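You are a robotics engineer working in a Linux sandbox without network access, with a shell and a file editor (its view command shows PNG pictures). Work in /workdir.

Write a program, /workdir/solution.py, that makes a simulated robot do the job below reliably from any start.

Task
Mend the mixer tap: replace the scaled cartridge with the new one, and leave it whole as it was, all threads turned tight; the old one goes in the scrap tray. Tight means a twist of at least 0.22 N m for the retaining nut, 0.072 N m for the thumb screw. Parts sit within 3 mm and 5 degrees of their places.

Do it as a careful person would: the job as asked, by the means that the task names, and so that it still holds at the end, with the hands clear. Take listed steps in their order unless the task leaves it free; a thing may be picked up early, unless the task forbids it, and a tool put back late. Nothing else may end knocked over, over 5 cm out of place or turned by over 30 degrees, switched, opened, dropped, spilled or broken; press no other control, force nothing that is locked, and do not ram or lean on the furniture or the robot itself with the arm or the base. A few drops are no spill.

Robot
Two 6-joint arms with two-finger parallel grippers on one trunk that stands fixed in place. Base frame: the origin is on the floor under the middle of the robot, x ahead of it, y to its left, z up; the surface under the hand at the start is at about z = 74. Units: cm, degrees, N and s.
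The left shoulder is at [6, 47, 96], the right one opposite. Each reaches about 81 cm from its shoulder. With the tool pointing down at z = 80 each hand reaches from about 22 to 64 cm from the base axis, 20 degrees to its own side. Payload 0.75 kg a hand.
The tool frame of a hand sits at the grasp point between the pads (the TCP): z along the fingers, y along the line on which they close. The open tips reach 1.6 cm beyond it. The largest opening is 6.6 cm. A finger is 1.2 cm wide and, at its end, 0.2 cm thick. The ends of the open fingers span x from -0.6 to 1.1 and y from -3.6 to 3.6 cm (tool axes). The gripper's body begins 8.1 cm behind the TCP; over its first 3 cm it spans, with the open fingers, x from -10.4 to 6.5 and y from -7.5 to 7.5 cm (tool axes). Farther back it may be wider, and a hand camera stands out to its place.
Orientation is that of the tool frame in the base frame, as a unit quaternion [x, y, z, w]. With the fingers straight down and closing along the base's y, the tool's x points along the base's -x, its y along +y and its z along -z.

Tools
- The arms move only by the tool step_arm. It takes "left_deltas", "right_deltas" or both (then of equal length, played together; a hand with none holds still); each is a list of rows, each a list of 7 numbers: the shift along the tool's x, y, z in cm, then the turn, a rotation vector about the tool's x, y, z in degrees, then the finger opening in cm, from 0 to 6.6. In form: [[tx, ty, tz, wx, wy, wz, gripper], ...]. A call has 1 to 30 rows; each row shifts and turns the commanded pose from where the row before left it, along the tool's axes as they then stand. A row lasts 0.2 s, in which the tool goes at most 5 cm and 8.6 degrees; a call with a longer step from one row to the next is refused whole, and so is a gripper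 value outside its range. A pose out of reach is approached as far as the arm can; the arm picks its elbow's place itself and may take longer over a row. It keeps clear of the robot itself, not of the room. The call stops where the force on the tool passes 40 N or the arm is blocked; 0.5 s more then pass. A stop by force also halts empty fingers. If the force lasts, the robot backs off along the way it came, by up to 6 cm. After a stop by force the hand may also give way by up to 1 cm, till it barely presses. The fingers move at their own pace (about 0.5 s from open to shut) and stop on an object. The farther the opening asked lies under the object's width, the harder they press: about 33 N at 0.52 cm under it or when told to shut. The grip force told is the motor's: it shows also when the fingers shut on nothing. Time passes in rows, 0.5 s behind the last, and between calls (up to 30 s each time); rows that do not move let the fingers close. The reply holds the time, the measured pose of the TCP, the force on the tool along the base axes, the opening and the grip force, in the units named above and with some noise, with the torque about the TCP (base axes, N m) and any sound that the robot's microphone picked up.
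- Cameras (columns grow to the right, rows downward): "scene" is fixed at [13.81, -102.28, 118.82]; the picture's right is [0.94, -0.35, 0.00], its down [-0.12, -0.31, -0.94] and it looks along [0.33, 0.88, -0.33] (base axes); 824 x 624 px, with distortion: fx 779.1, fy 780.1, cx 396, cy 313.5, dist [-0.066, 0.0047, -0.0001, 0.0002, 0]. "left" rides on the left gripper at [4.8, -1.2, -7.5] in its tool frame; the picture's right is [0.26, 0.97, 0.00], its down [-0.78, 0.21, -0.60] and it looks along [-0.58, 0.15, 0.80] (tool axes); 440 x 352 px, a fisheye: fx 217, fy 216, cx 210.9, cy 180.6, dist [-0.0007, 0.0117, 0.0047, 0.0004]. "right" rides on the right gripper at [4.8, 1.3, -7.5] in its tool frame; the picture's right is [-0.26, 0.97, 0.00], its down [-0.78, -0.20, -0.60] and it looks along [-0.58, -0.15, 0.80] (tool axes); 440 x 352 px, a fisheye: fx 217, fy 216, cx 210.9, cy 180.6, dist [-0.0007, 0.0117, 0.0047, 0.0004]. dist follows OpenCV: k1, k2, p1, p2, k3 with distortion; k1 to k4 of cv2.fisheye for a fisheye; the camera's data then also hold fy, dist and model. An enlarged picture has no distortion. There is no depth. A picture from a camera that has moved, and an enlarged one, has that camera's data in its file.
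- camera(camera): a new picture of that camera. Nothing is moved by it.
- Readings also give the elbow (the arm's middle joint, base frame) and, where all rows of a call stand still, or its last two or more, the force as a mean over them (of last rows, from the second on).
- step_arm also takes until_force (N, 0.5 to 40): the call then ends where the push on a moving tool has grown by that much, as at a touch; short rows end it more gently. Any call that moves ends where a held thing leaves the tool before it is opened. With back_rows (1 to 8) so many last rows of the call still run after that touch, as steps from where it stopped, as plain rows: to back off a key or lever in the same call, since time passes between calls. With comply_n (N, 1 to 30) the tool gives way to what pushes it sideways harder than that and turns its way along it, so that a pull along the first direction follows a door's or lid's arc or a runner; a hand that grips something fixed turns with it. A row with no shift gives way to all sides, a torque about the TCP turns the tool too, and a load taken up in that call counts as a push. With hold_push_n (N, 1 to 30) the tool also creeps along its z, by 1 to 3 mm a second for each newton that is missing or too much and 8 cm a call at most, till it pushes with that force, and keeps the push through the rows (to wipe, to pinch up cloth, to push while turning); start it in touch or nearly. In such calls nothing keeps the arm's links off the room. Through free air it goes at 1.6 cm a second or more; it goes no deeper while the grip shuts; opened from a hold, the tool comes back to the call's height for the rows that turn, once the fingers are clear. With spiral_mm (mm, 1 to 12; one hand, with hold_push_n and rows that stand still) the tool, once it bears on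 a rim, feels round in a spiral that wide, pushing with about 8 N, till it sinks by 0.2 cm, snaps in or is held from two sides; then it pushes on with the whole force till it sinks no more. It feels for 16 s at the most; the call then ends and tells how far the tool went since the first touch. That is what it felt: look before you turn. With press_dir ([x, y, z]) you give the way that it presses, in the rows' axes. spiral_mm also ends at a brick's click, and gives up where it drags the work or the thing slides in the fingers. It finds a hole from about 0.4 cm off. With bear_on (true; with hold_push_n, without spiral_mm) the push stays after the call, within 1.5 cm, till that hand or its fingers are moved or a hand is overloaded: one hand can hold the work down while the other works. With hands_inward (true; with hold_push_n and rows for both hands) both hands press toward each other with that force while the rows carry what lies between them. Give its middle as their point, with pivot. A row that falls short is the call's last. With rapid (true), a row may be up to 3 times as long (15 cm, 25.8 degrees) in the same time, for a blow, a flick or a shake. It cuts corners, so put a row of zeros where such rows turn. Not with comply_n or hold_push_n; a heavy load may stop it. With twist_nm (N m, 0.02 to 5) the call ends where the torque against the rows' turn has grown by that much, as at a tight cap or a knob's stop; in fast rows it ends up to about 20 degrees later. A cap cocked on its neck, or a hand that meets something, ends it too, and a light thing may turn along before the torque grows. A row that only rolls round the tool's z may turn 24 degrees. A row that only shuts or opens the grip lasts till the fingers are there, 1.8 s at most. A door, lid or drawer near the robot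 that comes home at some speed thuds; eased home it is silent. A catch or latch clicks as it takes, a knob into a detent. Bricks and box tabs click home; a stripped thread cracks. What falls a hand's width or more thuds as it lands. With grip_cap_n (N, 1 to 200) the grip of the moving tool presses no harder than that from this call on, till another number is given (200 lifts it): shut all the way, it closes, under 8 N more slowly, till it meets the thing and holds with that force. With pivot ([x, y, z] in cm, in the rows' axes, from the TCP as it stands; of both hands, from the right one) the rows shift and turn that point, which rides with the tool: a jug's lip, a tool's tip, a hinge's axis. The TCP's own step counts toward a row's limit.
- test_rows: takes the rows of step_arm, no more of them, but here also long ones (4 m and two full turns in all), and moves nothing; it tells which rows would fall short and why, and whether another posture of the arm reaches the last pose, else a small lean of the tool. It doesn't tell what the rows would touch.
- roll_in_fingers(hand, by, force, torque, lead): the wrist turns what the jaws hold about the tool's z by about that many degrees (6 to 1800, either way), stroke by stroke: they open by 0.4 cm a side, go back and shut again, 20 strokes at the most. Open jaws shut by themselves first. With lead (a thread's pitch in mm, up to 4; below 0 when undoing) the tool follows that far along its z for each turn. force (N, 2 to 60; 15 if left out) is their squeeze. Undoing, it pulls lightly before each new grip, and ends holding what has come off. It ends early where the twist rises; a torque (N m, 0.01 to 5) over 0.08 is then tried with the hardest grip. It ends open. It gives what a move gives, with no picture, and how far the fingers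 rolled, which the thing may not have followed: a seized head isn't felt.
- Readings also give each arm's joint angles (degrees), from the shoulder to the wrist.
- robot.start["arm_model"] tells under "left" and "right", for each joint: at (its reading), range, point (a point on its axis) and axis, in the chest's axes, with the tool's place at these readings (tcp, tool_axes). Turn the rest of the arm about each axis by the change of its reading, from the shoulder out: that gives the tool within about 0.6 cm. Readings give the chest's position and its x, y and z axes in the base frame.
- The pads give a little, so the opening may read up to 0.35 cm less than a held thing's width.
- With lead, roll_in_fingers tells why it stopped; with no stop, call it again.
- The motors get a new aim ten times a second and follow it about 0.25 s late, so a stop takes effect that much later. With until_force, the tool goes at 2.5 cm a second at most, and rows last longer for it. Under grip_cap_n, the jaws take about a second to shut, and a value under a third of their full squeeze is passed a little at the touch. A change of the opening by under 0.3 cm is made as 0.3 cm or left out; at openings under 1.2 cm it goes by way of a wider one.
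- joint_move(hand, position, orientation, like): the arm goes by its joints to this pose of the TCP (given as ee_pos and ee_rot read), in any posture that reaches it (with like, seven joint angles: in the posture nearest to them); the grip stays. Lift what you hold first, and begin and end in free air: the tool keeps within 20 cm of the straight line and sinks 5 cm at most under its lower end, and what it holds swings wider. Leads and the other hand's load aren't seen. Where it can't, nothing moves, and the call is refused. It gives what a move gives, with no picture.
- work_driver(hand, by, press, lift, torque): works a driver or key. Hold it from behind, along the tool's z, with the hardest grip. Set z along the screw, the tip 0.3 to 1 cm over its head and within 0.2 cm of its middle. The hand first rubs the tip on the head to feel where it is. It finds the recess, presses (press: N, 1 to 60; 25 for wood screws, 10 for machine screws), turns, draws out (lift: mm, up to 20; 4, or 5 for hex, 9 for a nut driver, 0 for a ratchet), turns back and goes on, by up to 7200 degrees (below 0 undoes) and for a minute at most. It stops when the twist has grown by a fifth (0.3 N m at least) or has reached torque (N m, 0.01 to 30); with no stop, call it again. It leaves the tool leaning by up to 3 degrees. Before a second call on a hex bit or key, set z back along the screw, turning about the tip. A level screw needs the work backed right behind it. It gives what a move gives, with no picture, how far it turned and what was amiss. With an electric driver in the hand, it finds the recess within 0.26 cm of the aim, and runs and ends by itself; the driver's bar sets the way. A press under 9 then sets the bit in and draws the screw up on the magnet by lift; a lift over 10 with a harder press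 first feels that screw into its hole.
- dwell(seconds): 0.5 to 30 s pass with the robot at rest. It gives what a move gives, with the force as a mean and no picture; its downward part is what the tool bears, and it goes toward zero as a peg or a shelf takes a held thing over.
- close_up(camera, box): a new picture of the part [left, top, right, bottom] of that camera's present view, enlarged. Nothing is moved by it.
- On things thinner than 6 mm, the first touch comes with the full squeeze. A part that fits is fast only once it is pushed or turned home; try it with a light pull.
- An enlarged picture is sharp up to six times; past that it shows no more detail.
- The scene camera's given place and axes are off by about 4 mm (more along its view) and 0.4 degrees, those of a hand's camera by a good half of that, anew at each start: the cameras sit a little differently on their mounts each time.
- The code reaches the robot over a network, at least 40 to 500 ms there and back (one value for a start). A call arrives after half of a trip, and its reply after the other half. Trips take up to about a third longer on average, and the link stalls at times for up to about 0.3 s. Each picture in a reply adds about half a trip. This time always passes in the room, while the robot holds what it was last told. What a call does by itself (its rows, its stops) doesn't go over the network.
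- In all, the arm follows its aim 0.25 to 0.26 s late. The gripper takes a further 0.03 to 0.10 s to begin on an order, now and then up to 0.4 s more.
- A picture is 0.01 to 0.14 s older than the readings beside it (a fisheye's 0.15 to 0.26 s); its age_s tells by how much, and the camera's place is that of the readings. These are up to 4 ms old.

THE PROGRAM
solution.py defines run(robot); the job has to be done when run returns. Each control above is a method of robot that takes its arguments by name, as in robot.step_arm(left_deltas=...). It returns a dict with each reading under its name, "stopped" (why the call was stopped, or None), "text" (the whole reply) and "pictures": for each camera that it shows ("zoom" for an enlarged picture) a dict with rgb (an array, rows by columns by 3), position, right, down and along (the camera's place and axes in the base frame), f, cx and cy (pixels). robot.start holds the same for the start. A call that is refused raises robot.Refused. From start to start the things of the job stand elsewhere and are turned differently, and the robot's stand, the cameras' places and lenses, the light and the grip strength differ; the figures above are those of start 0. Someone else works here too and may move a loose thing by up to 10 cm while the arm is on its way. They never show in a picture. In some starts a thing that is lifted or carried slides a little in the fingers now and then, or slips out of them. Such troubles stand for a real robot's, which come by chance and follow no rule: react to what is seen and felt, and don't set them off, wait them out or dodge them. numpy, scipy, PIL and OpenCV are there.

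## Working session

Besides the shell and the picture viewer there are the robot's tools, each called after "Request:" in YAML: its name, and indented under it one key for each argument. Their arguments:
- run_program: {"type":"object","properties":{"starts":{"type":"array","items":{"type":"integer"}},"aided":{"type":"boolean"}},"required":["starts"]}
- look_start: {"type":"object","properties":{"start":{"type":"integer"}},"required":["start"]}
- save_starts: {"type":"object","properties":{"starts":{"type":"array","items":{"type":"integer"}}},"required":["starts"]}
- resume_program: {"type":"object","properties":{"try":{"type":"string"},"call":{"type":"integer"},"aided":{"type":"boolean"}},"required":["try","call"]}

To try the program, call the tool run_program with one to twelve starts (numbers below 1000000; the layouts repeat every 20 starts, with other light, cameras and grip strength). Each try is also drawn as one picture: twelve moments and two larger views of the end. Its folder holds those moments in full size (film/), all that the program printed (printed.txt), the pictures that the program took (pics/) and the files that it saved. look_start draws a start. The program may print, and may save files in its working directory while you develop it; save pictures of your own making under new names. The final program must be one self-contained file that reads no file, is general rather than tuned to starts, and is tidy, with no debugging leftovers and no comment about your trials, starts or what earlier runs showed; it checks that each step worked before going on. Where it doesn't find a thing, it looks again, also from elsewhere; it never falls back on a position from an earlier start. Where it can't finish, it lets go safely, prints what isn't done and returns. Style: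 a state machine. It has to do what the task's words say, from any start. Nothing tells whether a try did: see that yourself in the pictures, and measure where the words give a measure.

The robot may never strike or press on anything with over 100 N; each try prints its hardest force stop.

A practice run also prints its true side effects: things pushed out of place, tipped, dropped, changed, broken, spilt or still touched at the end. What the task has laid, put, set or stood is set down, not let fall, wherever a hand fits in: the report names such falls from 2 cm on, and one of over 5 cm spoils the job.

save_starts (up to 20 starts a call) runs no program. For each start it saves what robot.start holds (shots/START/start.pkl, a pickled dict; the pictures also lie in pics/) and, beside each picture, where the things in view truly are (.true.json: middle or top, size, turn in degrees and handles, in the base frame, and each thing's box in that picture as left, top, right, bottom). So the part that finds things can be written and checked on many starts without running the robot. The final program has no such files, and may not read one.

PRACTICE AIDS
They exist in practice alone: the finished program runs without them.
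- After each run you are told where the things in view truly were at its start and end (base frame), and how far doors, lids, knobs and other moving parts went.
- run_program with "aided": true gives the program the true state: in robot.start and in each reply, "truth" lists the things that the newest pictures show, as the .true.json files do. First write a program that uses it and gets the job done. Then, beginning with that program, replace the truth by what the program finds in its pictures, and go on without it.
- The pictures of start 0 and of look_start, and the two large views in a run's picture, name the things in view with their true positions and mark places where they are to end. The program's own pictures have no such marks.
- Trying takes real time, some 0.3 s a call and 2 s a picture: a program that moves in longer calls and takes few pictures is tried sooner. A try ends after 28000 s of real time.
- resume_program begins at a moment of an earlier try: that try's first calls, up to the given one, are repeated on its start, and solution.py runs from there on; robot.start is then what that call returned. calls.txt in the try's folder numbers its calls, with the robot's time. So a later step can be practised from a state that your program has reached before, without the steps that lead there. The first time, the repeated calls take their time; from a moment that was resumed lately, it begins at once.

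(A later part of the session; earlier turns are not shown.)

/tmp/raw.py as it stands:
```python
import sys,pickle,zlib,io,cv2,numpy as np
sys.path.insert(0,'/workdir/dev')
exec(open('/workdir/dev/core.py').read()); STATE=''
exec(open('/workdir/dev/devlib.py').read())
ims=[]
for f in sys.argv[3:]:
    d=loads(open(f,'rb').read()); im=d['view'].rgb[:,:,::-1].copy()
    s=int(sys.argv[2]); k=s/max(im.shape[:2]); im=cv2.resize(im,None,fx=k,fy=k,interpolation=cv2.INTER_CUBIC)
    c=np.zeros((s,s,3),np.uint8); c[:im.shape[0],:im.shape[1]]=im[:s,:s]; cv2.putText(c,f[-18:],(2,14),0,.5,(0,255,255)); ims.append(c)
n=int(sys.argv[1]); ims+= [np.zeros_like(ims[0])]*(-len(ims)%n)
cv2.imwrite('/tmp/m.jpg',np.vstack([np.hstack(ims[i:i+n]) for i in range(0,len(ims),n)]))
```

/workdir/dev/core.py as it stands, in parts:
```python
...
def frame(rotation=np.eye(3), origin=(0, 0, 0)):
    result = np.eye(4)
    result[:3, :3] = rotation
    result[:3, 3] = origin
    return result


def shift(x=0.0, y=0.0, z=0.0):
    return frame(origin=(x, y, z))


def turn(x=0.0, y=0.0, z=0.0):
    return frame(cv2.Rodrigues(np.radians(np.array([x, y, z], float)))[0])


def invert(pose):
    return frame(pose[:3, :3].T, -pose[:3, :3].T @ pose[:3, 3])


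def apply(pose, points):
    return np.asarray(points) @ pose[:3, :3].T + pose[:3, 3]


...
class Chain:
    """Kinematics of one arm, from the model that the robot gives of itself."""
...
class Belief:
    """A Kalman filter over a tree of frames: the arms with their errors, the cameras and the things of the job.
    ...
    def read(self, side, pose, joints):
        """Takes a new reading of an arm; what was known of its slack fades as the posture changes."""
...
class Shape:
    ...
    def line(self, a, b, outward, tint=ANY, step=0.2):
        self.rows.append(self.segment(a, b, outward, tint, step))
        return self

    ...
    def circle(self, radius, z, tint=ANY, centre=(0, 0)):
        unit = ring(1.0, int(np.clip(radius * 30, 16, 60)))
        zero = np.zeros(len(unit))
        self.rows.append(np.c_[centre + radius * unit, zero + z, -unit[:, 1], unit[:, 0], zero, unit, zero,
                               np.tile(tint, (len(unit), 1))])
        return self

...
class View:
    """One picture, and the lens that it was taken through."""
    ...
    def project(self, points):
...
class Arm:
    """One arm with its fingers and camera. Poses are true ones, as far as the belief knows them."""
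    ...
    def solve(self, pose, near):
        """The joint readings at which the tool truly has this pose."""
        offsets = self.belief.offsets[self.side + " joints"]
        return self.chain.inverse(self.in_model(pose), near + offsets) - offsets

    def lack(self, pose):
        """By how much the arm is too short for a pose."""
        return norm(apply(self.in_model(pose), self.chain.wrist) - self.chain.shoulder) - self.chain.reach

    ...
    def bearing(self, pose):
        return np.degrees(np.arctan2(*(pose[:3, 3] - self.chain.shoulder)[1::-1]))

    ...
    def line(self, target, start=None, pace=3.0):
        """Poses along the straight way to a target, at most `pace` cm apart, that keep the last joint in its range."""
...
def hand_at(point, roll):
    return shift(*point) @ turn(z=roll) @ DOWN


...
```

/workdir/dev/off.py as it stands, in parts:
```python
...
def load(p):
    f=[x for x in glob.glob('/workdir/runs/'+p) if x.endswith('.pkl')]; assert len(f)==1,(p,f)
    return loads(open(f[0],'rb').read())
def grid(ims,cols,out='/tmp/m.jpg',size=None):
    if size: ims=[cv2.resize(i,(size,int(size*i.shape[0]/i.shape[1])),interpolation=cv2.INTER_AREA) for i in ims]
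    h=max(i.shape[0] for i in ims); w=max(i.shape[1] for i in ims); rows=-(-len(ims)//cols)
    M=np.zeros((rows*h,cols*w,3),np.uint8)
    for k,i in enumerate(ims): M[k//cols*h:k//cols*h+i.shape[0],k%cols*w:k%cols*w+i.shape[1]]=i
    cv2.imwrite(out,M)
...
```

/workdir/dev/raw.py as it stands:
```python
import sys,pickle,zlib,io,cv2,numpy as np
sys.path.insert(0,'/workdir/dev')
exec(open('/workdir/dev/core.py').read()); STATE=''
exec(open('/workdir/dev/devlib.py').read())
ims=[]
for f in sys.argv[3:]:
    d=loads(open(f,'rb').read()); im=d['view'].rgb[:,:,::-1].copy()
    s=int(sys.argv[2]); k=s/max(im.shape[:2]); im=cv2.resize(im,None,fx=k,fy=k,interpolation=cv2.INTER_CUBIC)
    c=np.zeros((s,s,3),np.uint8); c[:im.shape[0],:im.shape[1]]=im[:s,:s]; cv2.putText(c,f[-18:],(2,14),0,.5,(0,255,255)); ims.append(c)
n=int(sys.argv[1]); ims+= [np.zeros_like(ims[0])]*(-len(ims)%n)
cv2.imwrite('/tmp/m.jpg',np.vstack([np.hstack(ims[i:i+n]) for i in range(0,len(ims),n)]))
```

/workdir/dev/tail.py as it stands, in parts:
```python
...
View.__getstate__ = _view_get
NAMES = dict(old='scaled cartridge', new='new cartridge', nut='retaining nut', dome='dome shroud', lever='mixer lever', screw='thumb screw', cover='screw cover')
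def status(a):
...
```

```bash
cd /workdir; for s in 40 45 42 43; do echo == $s; grep -h "\] T \|cap \|\*\*" runs/029_start$s/log.txt | grep -v view | sed -e 's/Tz.*q6//' -e 's/new cartridge//' | cut -c1-230; done
```

```text
== 40
[0 0s] cap 1 low 0.05
[57 119s] T C 0 gripped cap 3 new ([46.8, -47.9, 77.7], [74.4, 81.0], -178.0, 0) p[ 48.3  -48.33  81.26] F[2.2 1.  0. ]  90.8 w 0.99 4.8  
[59 121s] T C 0 at 16 new ([46.8, -46.3, 77.9], [74.6, 81.2], -178.0, 0) p[ 48.38 -46.65  81.42] F[ 0.1  0.2 -5.3]  92.4 w 0.99 4.4  
[61 123s] T C 0 at 41 new ([47.3, -43.5, 77.9], [74.6, 81.3], -178.0, 1) p[ 48.76 -43.88  81.46] F[-3.  -0.7  1.2]  96.5 w 0.99 5.1  
[63 126s] T C 0 at 62 new ([47.8, -42.5, 77.7], [74.3, 81.0], -178.0, 1) p[ 49.31 -42.76  80.76] F[-4.1 -2.9 19.8]  98.9 w 0.99 3.8  
[64 127s]   ** right p[ 49.76 -42.25  80.75] F[ 1.3 -0.1  1.8]  99.2 w 1.01 2.7 stopped in row 4 (right hand): the force on the tool passed its limit at 44 N (the readings are from after the stop); the commanded pose is now the me
[65 127s] T C 0 at 88 new ([48.3, -42.1, 77.7], [74.4, 81.0], -178.0, 0) p[ 49.76 -42.27  80.78] F[ 1.3 -0.1  1.8]  99.2 w 1.01 2.7 stopped in row 4 (right hand): the force on the tool passed its limit at 44 N (the readings are fr
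[68 130s] T C 0 released new ([46.5, -40.9, 77.7], [74.4, 81.0], -178.0, 1) p[ 48.8  -41.11  80.76] F[-0.4 -1.7  6.1]  100.5 w 2.62 0.1  
[76 148s]   ** right p[ 49.89 -40.32  80.79] F[3.5 1.2 5.3]  100.0 w 2.6 0.0 stopped in row 7 (right hand): the force on the tool passed its limit at 43 N (the readings are from after the stop); the commanded pose is now the measu
[78 151s]   ** right p[ 49.86 -40.34  80.77] F[-0.2 -0.1  3. ]  101.2 w 2.27 0.1 stopped in row 1 (right hand): the force on the tool passed its limit at 40 N (the readings are from after the stop); the commanded pose is now the m
[80 153s] T C 1 gripped cap 1 new ([48.4, -40.6, 77.7], [74.4, 81.1], -178.0, 1) p[ 49.84 -40.38  80.8 ] F[2.6 0.1 0.1]  101.2 w 1.01 2.6  
[82 154s] T C 1 at 16 new ([48.2, -40.7, 77.8], [74.4, 81.1], -178.0, 3) p[ 49.6  -40.47  80.81] F[ 7.2  4.  10.5]  99.7 w 0.99 2.1  
[84 157s] T C 1 at 41 new ([47.0, -43.3, 77.7], [74.4, 81.0], -178.0, 0) p[ 48.49 -43.09  80.76] F[ 6.6  3.9 10. ]  96.9 w 0.99 2.3  
[86 159s] T C 1 at 62 new ([46.5, -46.2, 77.7], [74.4, 81.0], -178.0, 0) p[ 48.07 -45.99  80.78] F[5.9 1.1 2.8]  94.5 w 1.01 2.3  
[88 161s] T C 1 at 88 new ([46.6, -48.7, 77.7], [74.4, 81.1], -177.0, 1) p[ 48.15 -48.6   80.82] F[2.2 0.  0.6]  90.5 w 0.99 1.8  
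[91 164s] T C 1 released new ([46.6, -48.7, 77.7], [74.4, 81.0], -177.0, 0) p[ 48.31 -48.18  84.06] F[ 2.3 -0.3 -3.5]  90.4 w 2.6 0.0  
[125 228s]   ** right p[ 41.68 -12.76  93.26] F[ 5.4  6.1 -0.1]  104.6 w 2.2 32.7  heard: pop
[246 401s] T V 0 gripped cap 3 lever ([47.1, -43.6, 75.9], [74.4, 77.3], -179.0, 0) p[ 48.41 -39.94  77.78] F[-1.7  0.5  2.5]  103.0 w 2.11 3.9  
[248 404s] T V 0 at 41 lever ([47.0, -46.1, 78.9], [74.4, 83.5], -178.0, 39) p[ 48.33 -43.59  83.03] F[ 0.6 -0.3 -4.3]  97.7 w 2.11 4.1  
[250 407s] T V 0 at 86 lever ([47.1, -51.0, 80.0], [74.4, 85.5], -179.0, 80) p[ 48.48 -50.98  85.09] F[-6.5  0.9  0.4]  87.5 w 2.11 3.4  
[251 409s]   ** right p[ 48.71 -53.09  84.46] F[ 1.7 -0.1 -0.3]  85.2 w 0.0 19.0 stopped in row 3 (right hand): the held thing left the tool; the commanded pose is now the measured one 
[252 409s] T V 0 at 132 lever ([47.2, -52.5, 79.8], [74.3, 85.3], -177.0, 96) p[ 48.7  -53.13  84.51] F[ 1.7 -0.1 -0.3]  85.2 w 0.0 19.0 stopped in row 3 (right hand): the held thing left the tool; the commanded pose is now the me
[254 412s] T V 0 at 178 lever ([48.1, -58.4, 75.9], [73.7, 78.0], -177.0, 172) p[ 49.17 -60.54  77.36] F[-12.    3.5  26.3]  75.4 w 0.0 18.9  
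[257 415s] T V 0 released lever ([44.8, -58.7, 75.9], [73.7, 78.0], 175.0, 172) p[ 47.45 -60.7   77.29] F[ 7.5 -2.  -3.2]  75.4 w 3.7 0.0  
[266 434s]   ** right p[ 49.08 -60.94  77.38] F[ 0.9 -0.8  2.8]  75.3 w 3.72 0.0 stopped in row 2 (right hand): the force on the tool passed its limit at 41 N (the readings are from after the stop); the commanded pose is now the m
[269 438s] T V 1 gripped cap 1 lever ([46.3, -58.9, 75.9], [73.7, 78.0], -174.0, 172) p[ 49.01 -60.96  77.42] F[ 1.2 -0.8  0.8]  75.3 w 0.0 18.4  
[271 441s] T V 1 at 41 lever ([45.9, -58.7, 75.9], [73.7, 78.0], -178.0, 172) p[ 48.4  -58.31  81.3 ] F[ 5.5 -0.8 -4.4]  78.1 w 0.0 18.3  
[273 444s] T V 1 at 86 lever ([45.9, -58.7, 75.9], [73.7, 78.0], -178.0, 172) p[ 48.46 -51.89  84.82] F[ 6.7 -1.8 -3.4]  87.5 w 0.0 18.4  
[275 447s] T V 1 at 132 lever ([45.9, -58.7, 75.9], [73.7, 78.0], -178.0, 172) p[ 48.57 -44.33  83.99] F[-1.  -0.1  2. ]  96.4 w 0.0 18.8  
[277 450s] T V 1 at 178 lever ([45.9, -58.7, 75.9], [73.7, 78.0], -178.0, 172) p[ 48.51 -40.04  77.8 ] F[ 0.3 -0.3  2.1]  103.1 w 0.0 18.8  
[280 453s] T V 1 released lever ([45.9, -58.7, 75.9], [73.7, 78.0], -178.0, 172) p[ 48.23 -39.94  80.63] F[ 0.1 -0.3 -5.2]  102.7 w 3.7 0.0  
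== 45
[0 0s] cap 2 low 0.2
[57 126s] T C 0 gripped cap 3 new ([37.9, -50.0, 77.7], [74.4, 81.0], 179.0, 0) p[ 37.7  -49.97  81.32] F[ 0.3 -0.6  0.7]  -92.1 w 0.98 4.1  
[59 128s] T C 0 at 16 new ([38.1, -51.4, 77.9], [74.6, 81.3], 180.0, 1) p[ 37.86 -51.35  81.51] F[-4.1  0.4 -0.1]  -96.3 w 0.98 4.7  
[61 130s] T C 0 at 41 new ([38.3, -54.1, 77.7], [74.4, 81.0], 179.0, 1) p[ 38.09 -54.16  81.11] F[-4.8  1.8  6.1]  -100.3 w 0.98 4.4  
[63 133s] T C 0 at 62 new ([38.8, -55.4, 77.7], [74.4, 81.0], 179.0, 1) p[ 38.62 -55.72  80.67] F[-7.6  7.3 28.5]  -104.2 w 1.01 4.1  
[64 134s]   ** right p[ 38.81 -55.92  80.74] F[-2.5  0.8  4.1]  -104.2 w 1.01 3.8 stopped in row 3 (right hand): the force on the tool passed its limit at 50 N (the readings are from after the stop); the commanded pose is now the 
[65 134s] T C 0 at 88 new ([39.1, -55.7, 77.7], [74.4, 81.0], 179.0, 0) p[ 38.85 -55.93  80.76] F[-2.5  0.8  4.1]  -104.2 w 1.01 3.8 stopped in row 3 (right hand): the force on the tool passed its limit at 50 N (the readings are f
[68 137s] T C 0 released new ([37.8, -56.8, 77.7], [74.4, 81.1], 179.0, 2) p[ 38.35 -57.03  80.74] F[-2.1  4.3 12.3]  -105.6 w 2.59 0.2  
[77 160s]   ** right p[ 38.48 -57.66  80.79] F[-3.   2.4  4.8]  -105.5 w 2.62 0.9 stopped in row 5 (right hand): the force on the tool passed its limit at 41 N (the readings are from after the stop); the commanded pose is now the 
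[78 162s]   ** right p[ 38.95 -57.83  80.79] F[1.  0.  3.9]  -105.3 w 2.62 0.5 stopped in row 5 (right hand): the force on the tool passed its limit at 43 N (the readings are from after the stop); the commanded pose is now the mea
[81 165s] T C 1 gripped cap 2 new ([39.2, -57.5, 77.7], [74.4, 81.1], 180.0, 1) p[ 38.94 -57.86  80.81] F[-2.3  0.6  4.3]  -105.4 w 0.98 15.8  
[82 167s]   ** right p[ 39.12 -57.96  80.76] F[1.6 0.2 7. ]  -105.6 w 0.98 16.4 stopped in row 3 (right hand): the force on the tool passed its limit at 46 N (the readings are from after the stop); the commanded pose is now the me
[83 167s] T C 1 at 16 new ([39.4, -57.6, 77.7], [74.4, 81.0], 180.0, 1) p[ 39.16 -57.95  80.75] F[1.6 0.2 7. ]  -105.6 w 0.98 16.4 stopped in row 3 (right hand): the force on the tool passed its limit at 46 N (the readings are fro
[85 169s] T C 1 at 41 new ([38.2, -54.6, 77.7], [74.4, 81.0], 179.0, 0) p[ 38.02 -55.01  80.75] F[ 5.6 -2.7  0. ]  -101.1 w 0.94 15.1  
[87 171s] T C 1 at 62 new ([37.8, -52.1, 78.0], [74.7, 81.4], 179.0, 0) p[ 37.68 -52.48  81.1 ] F[ 5.6 -0.9 -4.6]  -97.5 w 0.94 15.8  
[89 173s] T C 1 at 88 new ([38.0, -49.6, 78.4], [75.1, 81.7], 179.0, 0) p[ 37.82 -49.93  81.43] F[ 0.4 -0.6 -0.6]  -93.0 w 0.94 15.5  
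[92 176s] T C 1 released new ([38.0, -49.5, 77.7], [74.4, 81.0], 180.0, 0) p[ 37.9  -49.93  84.41] F[-0.3  0.4 -5.4]  -92.9 w 2.55 0.1  
[129 244s]   ** right p[42.61 -9.3  93.72] F[ 5.3  4.4 -1.5]  120.1 w 2.2 32.7  heard: pop
[248 416s] T V 0 gripped cap 3 lever ([38.0, -45.5, 75.9], [74.4, 77.3], -179.0, 0) p[ 37.7  -41.55  77.69] F[0.  0.7 1.6]  100.1 w 2.13 3.9  
[250 419s] T V 0 at 41 lever ([38.0, -47.9, 79.1], [74.4, 83.7], -180.0, 42) p[ 37.74 -45.3   83.23] F[ 0.4  0.7 -5.7]  94.2 w 2.1 3.2  
[251 423s]   ** right p[ 37.79 -52.62  84.66] F[-1.9  1.2 -0.3]  81.2 w 1.89 3.0 stopped in row 10 (right hand): the held thing left the tool; the commanded pose is now the measured one 
[252 423s] T V 0 at 86 lever ([38.0, -52.5, 79.8], [74.4, 85.2], 180.0, 90) p[ 37.77 -52.6   84.69] F[-1.9  1.2 -0.3]  81.2 w 1.89 3.0 stopped in row 10 (right hand): the held thing left the tool; the commanded pose is now the mea
[253 425s]   ** right p[ 37.74 -56.39  83.75] F[ 2.1 -1.1  0.1]  74.5 w 0.0 0.0 stopped in row 5 (right hand): the held thing left the tool; the commanded pose is now the measured one 
[254 425s] T V 0 at 132 lever ([38.1, -58.7, 75.9], [73.7, 78.0], -180.0, 172) p[ 37.7  -56.36  83.74] F[ 2.1 -1.1  0.1]  74.5 w 0.0 0.0 stopped in row 5 (right hand): the held thing left the tool; the commanded pose is now the me
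[255 428s]   ** right p[ 38.48 -62.38  77.38] F[1.1 0.1 6. ]  64.9 w 0.0 0.0 stopped in row 11 (right hand): the force on the tool passed its limit at 40 N (the readings are from after the stop); the commanded pose is now the meas
[256 428s] T V 0 at 178 lever ([38.8, -59.0, 75.9], [73.7, 78.0], -179.0, 172) p[ 38.46 -62.36  77.37] F[1.1 0.1 6. ]  64.9 w 0.0 0.0 stopped in row 11 (right hand): the force on the tool passed its limit at 40 N (the readings are
[259 431s] T V 0 released lever ([37.6, -59.1, 75.9], [73.7, 78.0], 170.0, 172) p[ 37.74 -62.41  78.52] F[ 5.4 -2.8 -4. ]  65.5 w 3.71 0.1  
[267 448s]   ** right p[ 38.2  -62.51  77.37] F[1.1 0.5 6.4]  65.7 w 3.71 0.9 stopped in row 6 (right hand): the force on the tool passed its limit at 41 N (the readings are from after the stop); the commanded pose is now the meas
[268 450s]   ** right p[ 38.37 -62.59  77.35] F[ 1.7 -0.3  6.1]  65.9 w 3.74 0.6 stopped in row 2 (right hand): the force on the tool passed its limit at 40 N (the readings are from after the stop); the commanded pose is now the m
[271 454s] T V 1 gripped cap 2 lever ([39.0, -59.3, 75.9], [73.7, 78.0], 175.0, 172) p[ 38.39 -62.65  77.38] F[-0.5  0.4  0.8]  65.2 w 0.0 0.7  
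[273 457s] T V 1 at 41 lever ([38.8, -58.9, 75.9], [73.7, 78.0], 174.0, 172) p[ 37.86 -59.88  81.27] F[ 5.5 -2.6 -3.7]  70.4 w 0.0 0.0  
[275 460s] T V 1 at 86 lever ([38.8, -58.9, 75.9], [73.7, 78.0], 174.0, 172) p[ 37.77 -53.52  84.7 ] F[ 5.7 -1.5 -3.4]  79.7 w 0.0 0.0  
[277 463s] T V 1 at 132 lever ([38.8, -58.9, 75.9], [73.7, 78.0], 174.0, 172) p[ 37.83 -46.18  83.59] F[ 1.8 -0.8  3.3]  93.1 w 0.0 0.2  
[279 466s] T V 1 at 178 lever ([38.8, -58.9, 75.9], [73.7, 78.0], 174.0, 172) p[ 37.8  -41.66  77.9 ] F[ 0.6 -0.4  2.7]  100.4 w 0.0 0.0  
[282 469s] T V 1 released lever ([38.8, -58.9, 75.9], [73.7, 78.0], 174.0, 172) p[ 37.64 -41.61  80.83] F[-0.5 -0.9 -5.6]  101.2 w 3.71 0.0  
== 42
[0 0s] cap 4 low 0.05
[57 122s] T C 0 gripped cap 3 new ([42.3, -37.2, 77.8], [74.4, 81.1], -179.0, 0) p[ 42.62 -37.77  81.59] F[ 2.9  0.3 -0.6]  102.1 w 0.98 4.4  
[59 124s] T C 0 at 16 new ([42.0, -35.6, 77.7], [74.4, 81.0], -179.0, 0) p[ 42.42 -36.23  81.55] F[-5.  -2.   0.4]  104.5 w 0.98 3.9  
[61 127s] T C 0 at 41 new ([42.5, -33.2, 77.7], [74.4, 81.0], -179.0, 1) p[ 42.95 -33.69  81.4 ] F[-5.  -3.   6.5]  108.3 w 0.98 4.6  
[63 129s] T C 0 at 62 new ([42.6, -31.7, 77.7], [74.4, 81.0], -179.0, 1) p[ 43.12 -31.98  80.7 ] F[-5.3 -5.7 21.6]  110.5 w 1.01 5.3  
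[64 130s]   ** right p[ 43.62 -31.16  80.77] F[2.1 1.4 2.5]  111.4 w 1.01 3.1 stopped in row 3 (right hand): the force on the tool passed its limit at 40 N (the readings are from after the stop); the commanded pose is now the meas
[65 130s] T C 0 at 88 new ([43.2, -30.8, 77.7], [74.4, 81.0], -179.0, 0) p[ 43.63 -31.16  80.75] F[2.1 1.4 2.5]  111.4 w 1.01 3.1 stopped in row 3 (right hand): the force on the tool passed its limit at 40 N (the readings are from
[68 134s] T C 0 released new ([41.8, -30.6, 77.8], [74.3, 81.2], -179.0, 3) p[ 42.95 -30.88  80.76] F[-2.9 -3.8  9.7]  112.7 w 2.59 0.1  
[77 153s]   ** right p[ 43.19 -29.81  79.4 ] F[-1.9 -0.5  5.3]  112.7 w 2.62 1.2 stopped in row 3 (right hand): the force on the tool passed its limit at 43 N (the readings are from after the stop); the commanded pose is now the m
[80 156s] T C 1 gripped cap 4 new ([42.7, -30.3, 77.7], [74.4, 81.0], -180.0, 0) p[ 43.17 -29.87  79.36] F[-0.3 -1.1 -0.2]  112.6 w 1.93 3.9  
[82 158s] T C 1 at 16 new ([42.4, -30.8, 77.7], [74.4, 81.0], 180.0, 0) p[ 42.86 -30.41  79.32] F[4.1 4.5 3.4]  112.2 w 1.93 3.0  
[84 160s] T C 1 at 41 new ([41.7, -34.0, 78.5], [75.1, 81.9], -180.0, 2) p[ 42.15 -33.49  80.11] F[ 5.5  2.9 -4.3]  108.8 w 1.93 3.2  
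[86 162s] T C 1 at 62 new ([42.2, -35.5, 80.0], [76.7, 83.3], -180.0, 0) p[ 42.54 -35.07  81.63] F[ 6.5  1.9 -3.6]  106.1 w 1.93 3.1  
[88 165s] T C 1 at 88 new ([42.3, -38.3, 79.9], [76.6, 83.2], -180.0, 0) p[ 42.62 -37.84  81.5 ] F[ 7.6  2.4 -4.3]  102.1 w 1.93 3.0  
[91 169s] T C 1 released new ([41.8, -38.9, 77.7], [74.4, 81.0], 179.0, 0) p[ 42.62 -37.81  84.51] F[ 5.9  1.7 -2.5]  101.7 w 2.62 0.0  
[137 260s]   ** right p[40.69 -0.7  93.62] F[ 5.9  7.2 -1.1]  45.7 w 2.2 33.0  heard: pop
[254 440s] T V 0 gripped cap 3 lever ([42.3, -33.1, 75.9], [74.4, 77.4], -180.0, 0) p[ 42.77 -29.74  78.14] F[-0.1  0.3  0. ]  111.7 w 2.1 3.3  
[256 443s] T V 0 at 41 lever ([42.2, -35.5, 78.9], [74.4, 83.3], -179.0, 38) p[ 42.57 -33.39  83.28] F[ 5.8  3.  -4.1]  108.1 w 2.1 4.0  
[257 447s]   ** right p[ 42.75 -40.94  85.2 ] F[1.7 0.6 1.1]  95.9 w 0.0 8.1 stopped in row 10 (right hand): the held thing left the tool; the commanded pose is now the measured one 
[258 447s] T V 0 at 86 lever ([42.5, -40.3, 79.8], [74.4, 85.2], 180.0, 90) p[ 42.72 -40.93  85.18] F[1.7 0.6 1.1]  95.9 w 0.0 8.1 stopped in row 10 (right hand): the held thing left the tool; the commanded pose is now the measure
[260 450s] T V 0 at 132 lever ([42.4, -46.5, 75.9], [73.7, 78.0], -180.0, 172) p[ 42.74 -47.72  82.17] F[ 0.9 -0.5  2.7]  86.2 w 0.0 7.5  
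[262 453s] T V 0 at 178 lever ([42.9, -46.6, 75.8], [73.7, 78.0], -179.0, 173) p[ 43.23 -50.3   77.28] F[-10.9   1.2  32.8]  81.5 w 0.0 7.5  
[265 456s] T V 0 released lever ([40.3, -46.9, 75.9], [73.7, 78.0], 173.0, 172) p[ 41.59 -50.74  77.32] F[ 5.3 -0.4 -4.5]  81.4 w 3.71 0.1  
[274 475s]   ** right p[ 43.24 -50.67  77.39] F[ 2.4 -0.8  6.4]  81.6 w 3.71 0.5 stopped in row 2 (right hand): the force on the tool passed its limit at 51 N (the readings are from after the stop); the commanded pose is now the m
[277 479s] T V 1 gripped cap 4 lever ([42.2, -47.0, 75.9], [73.7, 78.0], 180.0, 172) p[ 43.14 -50.69  77.32] F[ 2.8 -0.3  2.4]  81.2 w 0.0 7.7  
[279 482s] T V 1 at 41 lever ([42.0, -46.9, 75.9], [73.7, 78.0], 178.0, 172) p[ 42.49 -48.38  81.4 ] F[ 0.1 -0.4 -5.2]  85.7 w 0.0 7.0  
[281 485s] T V 1 at 86 lever ([42.0, -46.9, 75.9], [73.7, 78.0], 178.0, 172) p[ 42.64 -41.55  84.89] F[-0.4 -0.7 -1.9]  95.9 w 0.0 7.6  
[283 488s] T V 1 at 132 lever ([42.0, -46.9, 75.9], [73.7, 78.0], 178.0, 172) p[ 42.72 -34.51  83.73] F[-5.1 -1.8  1.3]  106.2 w 0.0 7.1  
[285 491s] T V 1 at 178 lever ([42.0, -46.9, 75.9], [73.7, 78.0], 178.0, 172) p[ 42.62 -29.96  77.85] F[-3.  -2.4  1.9]  112.2 w 0.0 7.4  
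[288 495s] T V 1 released lever ([42.0, -46.9, 75.9], [73.7, 78.0], 178.0, 172) p[ 42.66 -29.8   80.54] F[ 0.2 -0.3 -5.5]  112.5 w 3.71 0.1  
== 43
[0 0s] cap 8 low 0.05
[51 113s] T C 0 gripped cap 3 new ([44.8, -46.0, 77.7], [74.4, 81.0], 179.0, 0) p[ 44.88 -44.7   81.25] F[1.9 1.  5.2]  -85.3 w 0.99 4.9  
[53 114s] T C 0 at 16 new ([44.8, -47.4, 78.0], [74.7, 81.3], 180.0, 0) p[ 44.89 -46.06  81.54] F[ 7.2  0.  -4.2]  -88.0 w 0.99 4.2  
[55 116s] T C 0 at 41 new ([44.7, -50.1, 77.7], [74.4, 81.0], 180.0, 0) p[ 44.82 -48.74  81.26] F[1.2 0.8 3.2]  -92.0 w 0.99 4.2  
[57 118s] T C 0 at 62 new ([45.2, -51.0, 77.7], [74.4, 81.0], 180.0, 1) p[ 45.38 -49.92  80.7 ] F[-8.4  3.9 22.3]  -94.0 w 0.99 5.0  
[58 120s]   ** right p[ 45.92 -50.72  80.78] F[-1.9  0.   5. ]  -95.6 w 0.97 17.0 stopped in row 4 (right hand): the force on the tool passed its limit at 45 N (the readings are from after the stop); the commanded pose is now the 
[59 120s] T C 0 at 88 new ([45.7, -51.9, 77.7], [74.4, 81.1], -180.0, 1) p[ 45.91 -50.77  80.77] F[-1.9  0.   5. ]  -95.6 w 0.97 17.0 stopped in row 4 (right hand): the force on the tool passed its limit at 45 N (the readings are 
[62 123s] T C 0 released new ([44.4, -52.5, 78.0], [74.1, 81.9], -179.0, 15) p[ 45.08 -51.78  80.78] F[-2.   1.4 12. ]  -96.1 w 2.55 0.1  
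[78 154s] T C 1 gripped cap 8 new ([44.3, -50.9, 77.7], [74.4, 81.0], 138.0, 0) p[ 44.74 -52.11  77.54] F[ 3.9  0.3 -3.2]  -95.9 w 0.0 4.5  
[80 156s] T C 1 at 16 new ([44.3, -50.8, 77.7], [74.4, 81.0], 138.0, 0) p[ 44.73 -51.4   78.78] F[ 0.  -0.8 -4.4]  -95.4 w 0.0 5.1  
[82 158s] T C 1 at 41 new ([44.7, -49.6, 77.7], [74.4, 81.0], 150.0, 0) p[ 45.22 -49.52  80.99] F[ 4.  -1.1 -4.7]  -93.1 w 0.0 4.2  
[84 160s] T C 1 at 62 new ([44.3, -47.4, 77.7], [74.4, 81.0], 148.0, 0) p[ 44.67 -47.27  81.42] F[ 3.  -0.5 -4. ]  -89.0 w 0.0 4.4  
[86 162s] T C 1 at 88 new ([44.5, -45.0, 77.7], [74.4, 81.0], 172.0, 0) p[ 44.98 -44.56  81.61] F[-4.7 -0.4  2.8]  -85.2 w 0.0 4.5  
[89 165s] T C 1 released new ([44.5, -45.0, 77.7], [74.4, 81.0], 172.0, 0) p[ 44.69 -44.54  84.19] F[-0.2 -0.2 -4.7]  -85.6 w 2.6 0.0  
[126 229s]   ** right p[ 41.19 -12.94  93.52] F[ 5.   3.9 -2.3]  101.6 w 2.21 33.4  heard: pop
[278 429s] T V 0 gripped cap 3 lever ([44.9, -41.5, 75.9], [74.4, 77.3], 179.0, 0) p[ 44.79 -36.1   77.64] F[-1.2 -0.5  0.3]  107.4 w 2.12 4.3  
[280 432s] T V 0 at 41 lever ([44.8, -43.9, 79.1], [74.4, 83.8], 178.0, 42) p[ 44.81 -39.78  83.19] F[ 7.6  1.6 -3.1]  101.5 w 2.12 3.5  
[281 434s]   ** right p[ 44.54 -47.12  84.95] F[2.1 0.2 1.7]  91.5 w 1.4 0.0 stopped in row 10 (right hand): the held thing left the tool; the commanded pose is now the measured one 
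[282 434s] T V 0 at 86 lever ([44.4, -48.8, 79.9], [74.5, 85.2], 178.0, 90) p[ 44.62 -47.1   84.97] F[2.1 0.2 1.7]  91.5 w 1.4 0.0 stopped in row 10 (right hand): the held thing left the tool; the commanded pose is now the measure
[284 437s] T V 0 at 132 lever ([44.2, -55.1, 75.9], [73.7, 78.0], 178.0, 172) p[ 44.61 -53.82  82.07] F[-5.5  1.   1.4]  81.6 w 0.0 5.4  
[286 440s] T V 0 at 178 lever ([44.8, -55.3, 75.9], [73.7, 78.0], 178.0, 172) p[ 45.55 -56.92  77.3 ] F[-12.1   3.7  25.7]  77.0 w 0.0 5.3  
[289 444s] T V 0 released lever ([42.7, -55.2, 75.9], [73.7, 78.0], 171.0, 172) p[ 44.4  -56.89  77.36] F[ 4.7 -1.7 -4.8]  78.2 w 3.7 0.1  
[298 462s]   ** right p[ 45.36 -57.04  77.39] F[ 3.2 -1.1  4.7]  76.9 w 3.7 0.1 stopped in row 2 (right hand): the force on the tool passed its limit at 42 N (the readings are from after the stop); the commanded pose is now the me
[301 467s] T V 1 gripped cap 8 lever ([44.6, -55.5, 75.9], [73.7, 78.0], -179.0, 172) p[ 45.38 -57.08  77.36] F[ 4.5 -1.5  1.5]  77.2 w 0.0 25.5  
[303 469s] T V 1 at 41 lever ([44.2, -55.3, 75.9], [73.7, 78.0], -180.0, 172) p[ 44.69 -54.62  81.39] F[ 7.1 -1.2 -3.8]  80.7 w 0.0 25.5  
[305 472s] T V 1 at 86 lever ([44.2, -55.3, 75.9], [73.7, 78.0], -180.0, 172) p[ 44.81 -47.95  84.85] F[ 6.3 -0.8 -3.9]  90.6 w 0.0 25.4  
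[307 475s] T V 1 at 132 lever ([44.2, -55.3, 75.9], [73.7, 78.0], -180.0, 172) p[ 44.64 -40.71  83.7 ] F[-6.1 -0.7  1.7]  101.4 w 0.0 25.8  
[309 478s] T V 1 at 178 lever ([44.2, -55.3, 75.9], [73.7, 78.0], -180.0, 172) p[ 44.98 -36.12  77.97] F[-3.4 -1.2  2.2]  107.6 w 0.0 26.3  
[312 481s] T V 1 released lever ([44.2, -55.3, 75.9], [73.7, 78.0], -180.0, 172) p[ 44.65 -36.19  80.71] F[-0.8  0.7 -5. ]  107.0 w 3.7 0.0  
```

```bash
cd /workdir; for s in 40 42 43 44 45 46; do grep -h "V view" runs/029_start$s/log.txt | cut -c1-100; done; python3 dev/raw.py 4 380 $(for s in 40 42 43 44 45 46; do for n in $(grep -h "V view" runs/029_start$s/log.txt | sed 's/^\[\([0-9]*\) .*/\1/'); do echo runs/029_start$s/$n.pkl; done; done)
```

```text
[260 420s] T V view lever ([44.8, -58.7, 75.9], [73.7, 78.0], 175.0, 172) p[ 49.12 -60.66  89.89] F[
[263 427s] T V view lever ([44.8, -58.7, 75.9], [73.7, 78.0], 175.0, 172) p[ 47.81 -61.46  89.74] F[
[268 461s] T V view lever ([40.3, -46.9, 75.9], [73.7, 78.0], 173.0, 172) p[ 43.45 -50.53  89.9 ] F[
[271 468s] T V view lever ([40.3, -46.9, 75.9], [73.7, 78.0], 173.0, 172) p[ 42.07 -51.31  89.98] F[
[292 450s] T V view lever ([42.7, -55.2, 75.9], [73.7, 78.0], 171.0, 172) p[ 45.62 -56.99  89.91] F[
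[295 456s] T V view lever ([42.7, -55.2, 75.9], [73.7, 78.0], 171.0, 172) p[ 44.37 -57.69  89.91] F[
[258 537s] T V view lever ([35.0, -58.8, 75.9], [73.7, 78.0], 173.0, 172) p[ 37.56 -60.62  89.84] F[
[261 545s] T V view lever ([35.0, -58.8, 75.9], [73.7, 78.0], 173.0, 172) p[ 36.11 -61.48  90.08] F[
[262 436s] T V view lever ([37.6, -59.1, 75.9], [73.7, 78.0], 170.0, 172) p[ 38.67 -62.32  89.99] F[
[265 442s] T V view lever ([37.6, -59.1, 75.9], [73.7, 78.0], 170.0, 172) p[ 37.37 -63.02  89.98] F[
[264 424s] T V view lever ([33.3, -50.9, 76.3], [74.1, 78.6], 56.0, 90) p[ 40.43 -53.77  89.79] F[-4
[267 430s] T V view lever ([33.3, -50.9, 76.3], [74.1, 78.6], 56.0, 90) p[ 39.13 -54.58  89.99] F[ 7
```

View /tmp/m.jpg

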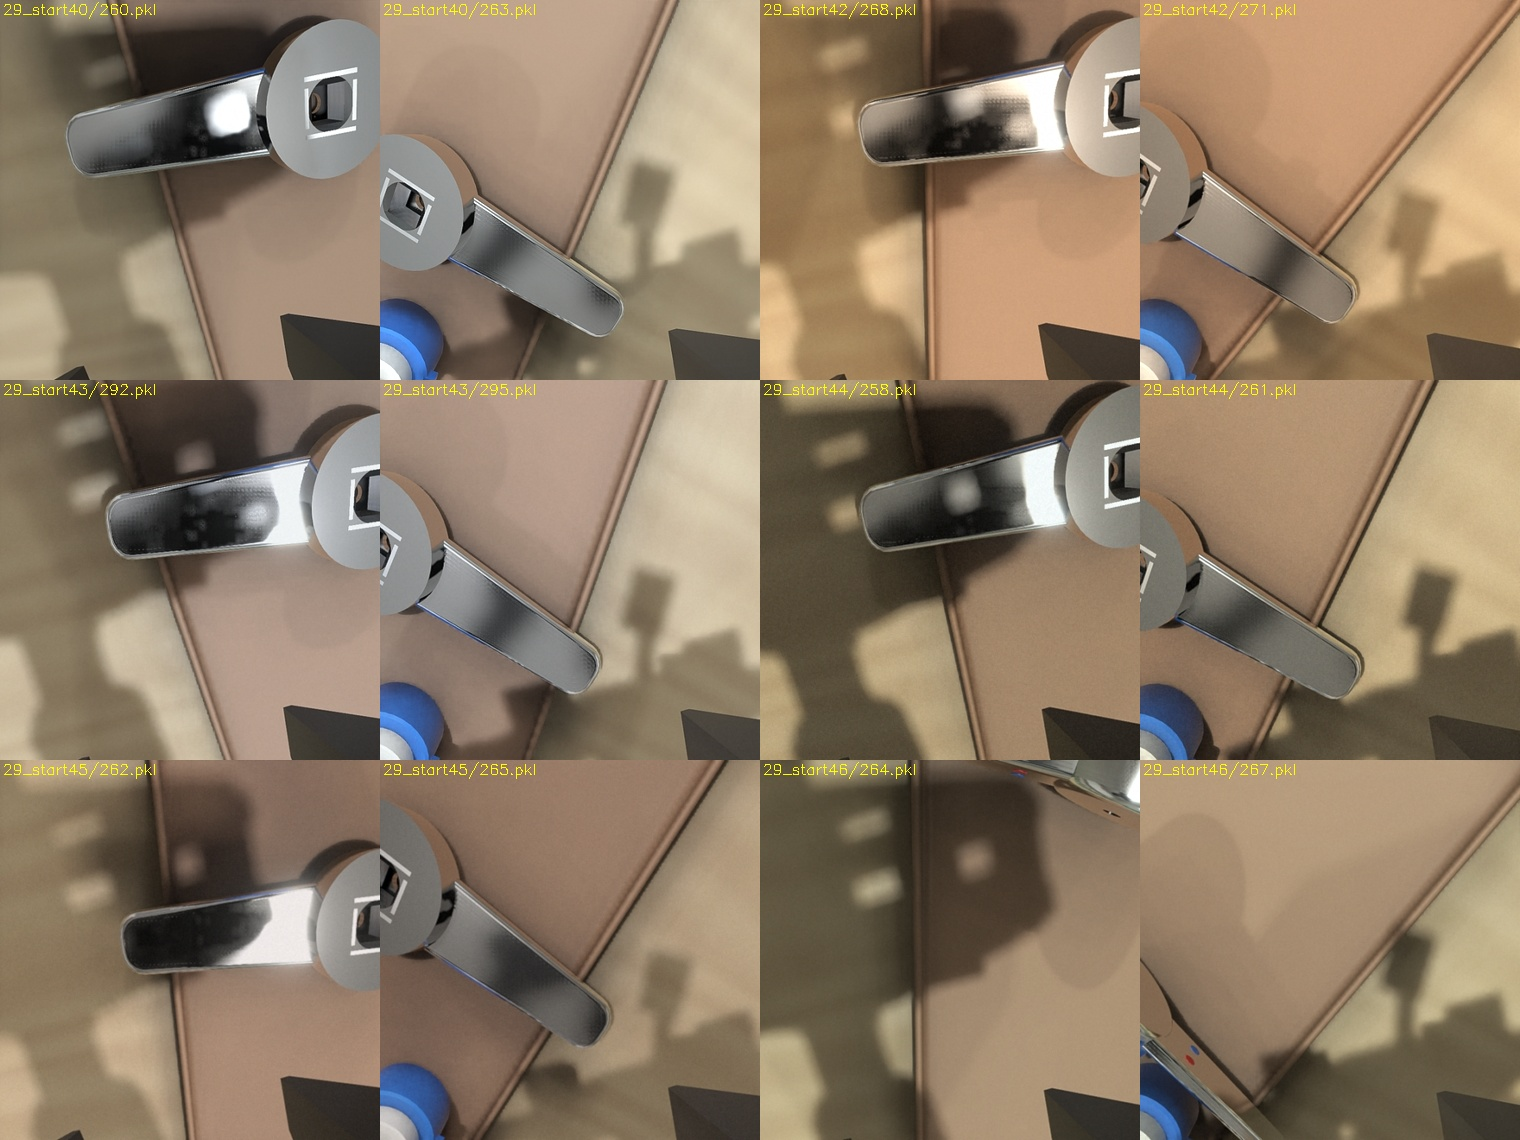

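```bash
cd /workdir/dev; python3 - <<'E'
exec(open('off.py').read())
import pickle
ims=[]
for s in (0,3,7):
    st=pickle.load(open(f'/workdir/shots/{s}/start.pkl','rb'))
    v=View(st['pictures']['scene']); T=frame(Rotation.from_quat(st['right_ee_rot']).as_matrix(),st['right_ee_pos'])
    k=3; im=cv2.resize((255*(v.rgb[:,:,::-1]/255)**.55).astype(np.uint8),None,fx=k,fy=k,interpolation=cv2.INTER_CUBIC)
    def px(p): return tuple(((v.project(apply(invert(v.pose)@T,np.array(p,float)))+.5)*k).astype(int).tolist())
    for z in (-8.1,-11.1):
        c=[(-10.4,-7.5,z),(6.5,-7.5,z),(6.5,7.5,z),(-10.4,7.5,z)]
        for a,b in zip(c,c[1:]+c[:1]): cv2.line(im,px(a),px(b),(0,255,0),1)
    for z in range(0,-30,-5): cv2.circle(im,px((0,0,z)),3,(0,0,255),-1)
    cv2.circle(im,px((4.8,1.3,-7.5)),3,(255,255,0),-1)
    u,w=px((0,0,-10)); im=cv2.copyMakeBorder(im,400,400,400,400,0); ims.append(im[w+400-350:w+400+300,u+400-300:u+400+330])
    print(Chain(st,'right').wrist)
grid(ims,3)
E
```

```text
[ -0.02  -0.   -19.97]
[ -0.01  -0.   -19.98]
[ -0.01   0.   -19.97]
```

View /tmp/m.jpg

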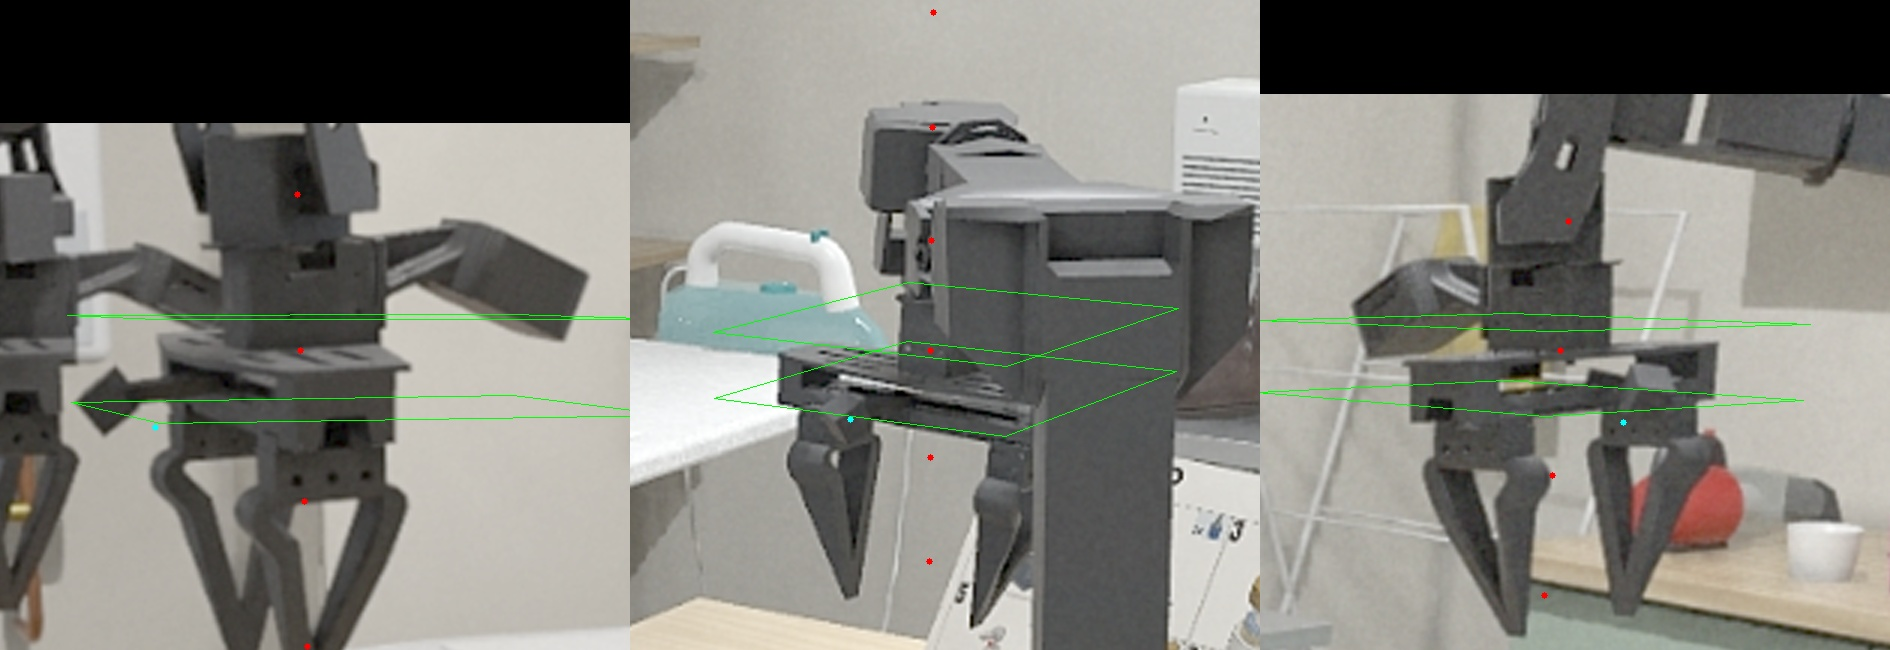

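```bash
cd /workdir/dev; python3 - <<'E'
exec(open('off.py').read())
import pickle
st=pickle.load(open('/workdir/shots/0/start.pkl','rb'))
class R: start=st
b=Belief(); arm=Arm(R,b,'right')
print(arm.chain.limits, arm.chain.reach, arm.chain.shoulder)
for p in [(30,-50),(40,-45),(50,-40),(55,-39),(30,-20),(42,-25),(35,0)]:
  for lean in (45,-45):
    out=[]
    for rel in range(-150,151,30):
        P=np.array([*p,76.5]); roll=arm.bearing(shift(*P))+rel
        T=hand_at(P,roll)@turn(y=lean)
        q=arm.joints
        for pose in arm.line(T,pace=5): q=arm.solve(pose,q)
        out.append(f'{rel}:' + (f'[{q[3]:.0f},{q[4]:.0f},{q[5]:.0f}]' if arm.lack(T)<0 else 'far'))
    T=hand_at((0,0,0),0)@turn(y=lean)
    print(p,lean,'cam low' if T[2,0]<0 else 'cam high',*out)
E
```

```text
[[-175.  175.]
 [-104.   70.]
 [   2.  178.]
 [-175.  175.]
 [-105.  126.]
 [-175.  175.]] 59.1892287668387 [  6.   -47.01  96.  ]
(30, -50) 45 cam high -150:[126,50,-11] -120:[79,46,7] -90:[49,55,17] -60:[29,65,16] -30:[14,73,10] 0:[0,76,-0] 30:[-14,73,-10] 60:[-29,65,-16] 90:[-49,55,-17] 120:[-79,46,-7] 150:[-126,50,10]
(30, -50) -45 cam low -150:[-14,73,170] -120:[-29,65,164] -90:[-49,55,163] -60:[-79,46,173] -30:[-127,50,190] 0:[-180,65,180] 30:[126,50,-190] 60:[79,46,-173] 90:[49,55,-163] 120:[29,65,-164] 150:[14,73,-170]
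(40, -45) 45 cam high -150:[125,40,10] -120:[77,46,26] -90:[48,61,31] -60:[30,76,26] -30:[15,87,15] 0:[0,91,-0] 30:[-15,87,-15] 60:[-30,76,-26] 90:[-48,61,-31] 120:[-77,46,-26] 150:[-125,40,-10]
(40, -45) -45 cam low -150:[-15,87,165] -120:[-30,76,154] -90:[-48,61,149] -60:[-77,46,154] -30:[-125,40,170] 0:[-180,42,180] 30:[125,40,-170] 60:[77,46,-154] 90:[48,61,-149] 120:[30,76,-154] 150:[15,87,-165]
(50, -40) 45 cam high -150:[113,31,31] -120:[70,48,46] -90:[46,69,45] -60:[31,90,37] -30:[17,108,22] 0:[0,116,-0] 30:[-17,108,-22] 60:[-31,90,-37] 90:[-46,69,-45] 120:[-70,48,-46] 150:[-113,31,-31]
(50, -40) -45 cam low -150:[-17,108,158] -120:[-31,90,143] -90:[-46,69,135] -60:[-69,48,134] -30:[-112,31,148] 0:[-180,25,180] 30:[112,31,-149] 60:[69,48,-134] 90:[46,69,-135] 120:[31,90,-143] 150:[17,108,-158]
(55, -39) 45 cam high -150:[102,28,45] -120:[65,49,55] -90:[45,74,53] -60:[32,101,45] -30:far 0:far 30:far 60:[-32,101,-45] 90:[-45,74,-53] 120:[-65,49,-55] 150:[-102,28,-45]
(55, -39) -45 cam low -150:far -120:[-32,101,135] -90:[-45,74,127] -60:[-65,49,125] -30:[-102,28,135] 0:[-180,18,180] 30:[102,28,-135] 60:[65,49,-125] 90:[45,74,-127] 120:[32,101,-135] 150:far
(30, -20) 45 cam high -150:[123,38,14] -120:[76,46,30] -90:[48,62,34] -60:[30,78,28] -30:[15,91,16] 0:[0,95,-0] 30:[-15,91,-16] 60:[-30,78,-28] 90:[-48,62,-34] 120:[-76,46,-30] 150:[-123,38,-14]
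(30, -20) -45 cam low -150:[-15,90,164] -120:[-30,78,152] -90:[-48,62,146] -60:[-76,46,150] -30:[-123,38,166] 0:[-180,38,180] 30:[123,38,-166] 60:[76,46,-150] 90:[48,62,-146] 120:[30,78,-152] 150:[15,90,-164]
(42, -25) 45 cam high -150:[116,33,26] -120:[72,47,41] -90:[47,67,42] -60:[31,86,34] -30:[16,102,20] 0:[0,108,-0] 30:[-16,102,-20] 60:[-31,86,-34] 90:[-47,67,-42] 120:[-72,47,-41] 150:[-116,33,-26]
(42, -25) -45 cam low -150:[-16,102,160] -120:[-31,86,146] -90:[-47,67,138] -60:[-72,47,139] -30:[-116,33,154] 0:[-180,29,180] 30:[116,33,-154] 60:[71,47,-139] 90:[47,67,-138] 120:[31,86,-146] 150:[16,102,-160]
(35, 0) 45 cam high -150:[88,27,62] -120:[59,53,66] -90:[44,82,63] -60:far -30:far 0:far 30:far 60:far 90:[-44,82,-63] 120:[-59,53,-66] 150:[-88,27,-62]
(35, 0) -45 cam low -150:far -120:far -90:[-44,82,117] -60:[-59,52,114] -30:[-88,27,117] 0:[-180,10,180] 30:[88,27,-117] 60:[59,53,-114] 90:[44,82,-117] 120:far 150:far
```

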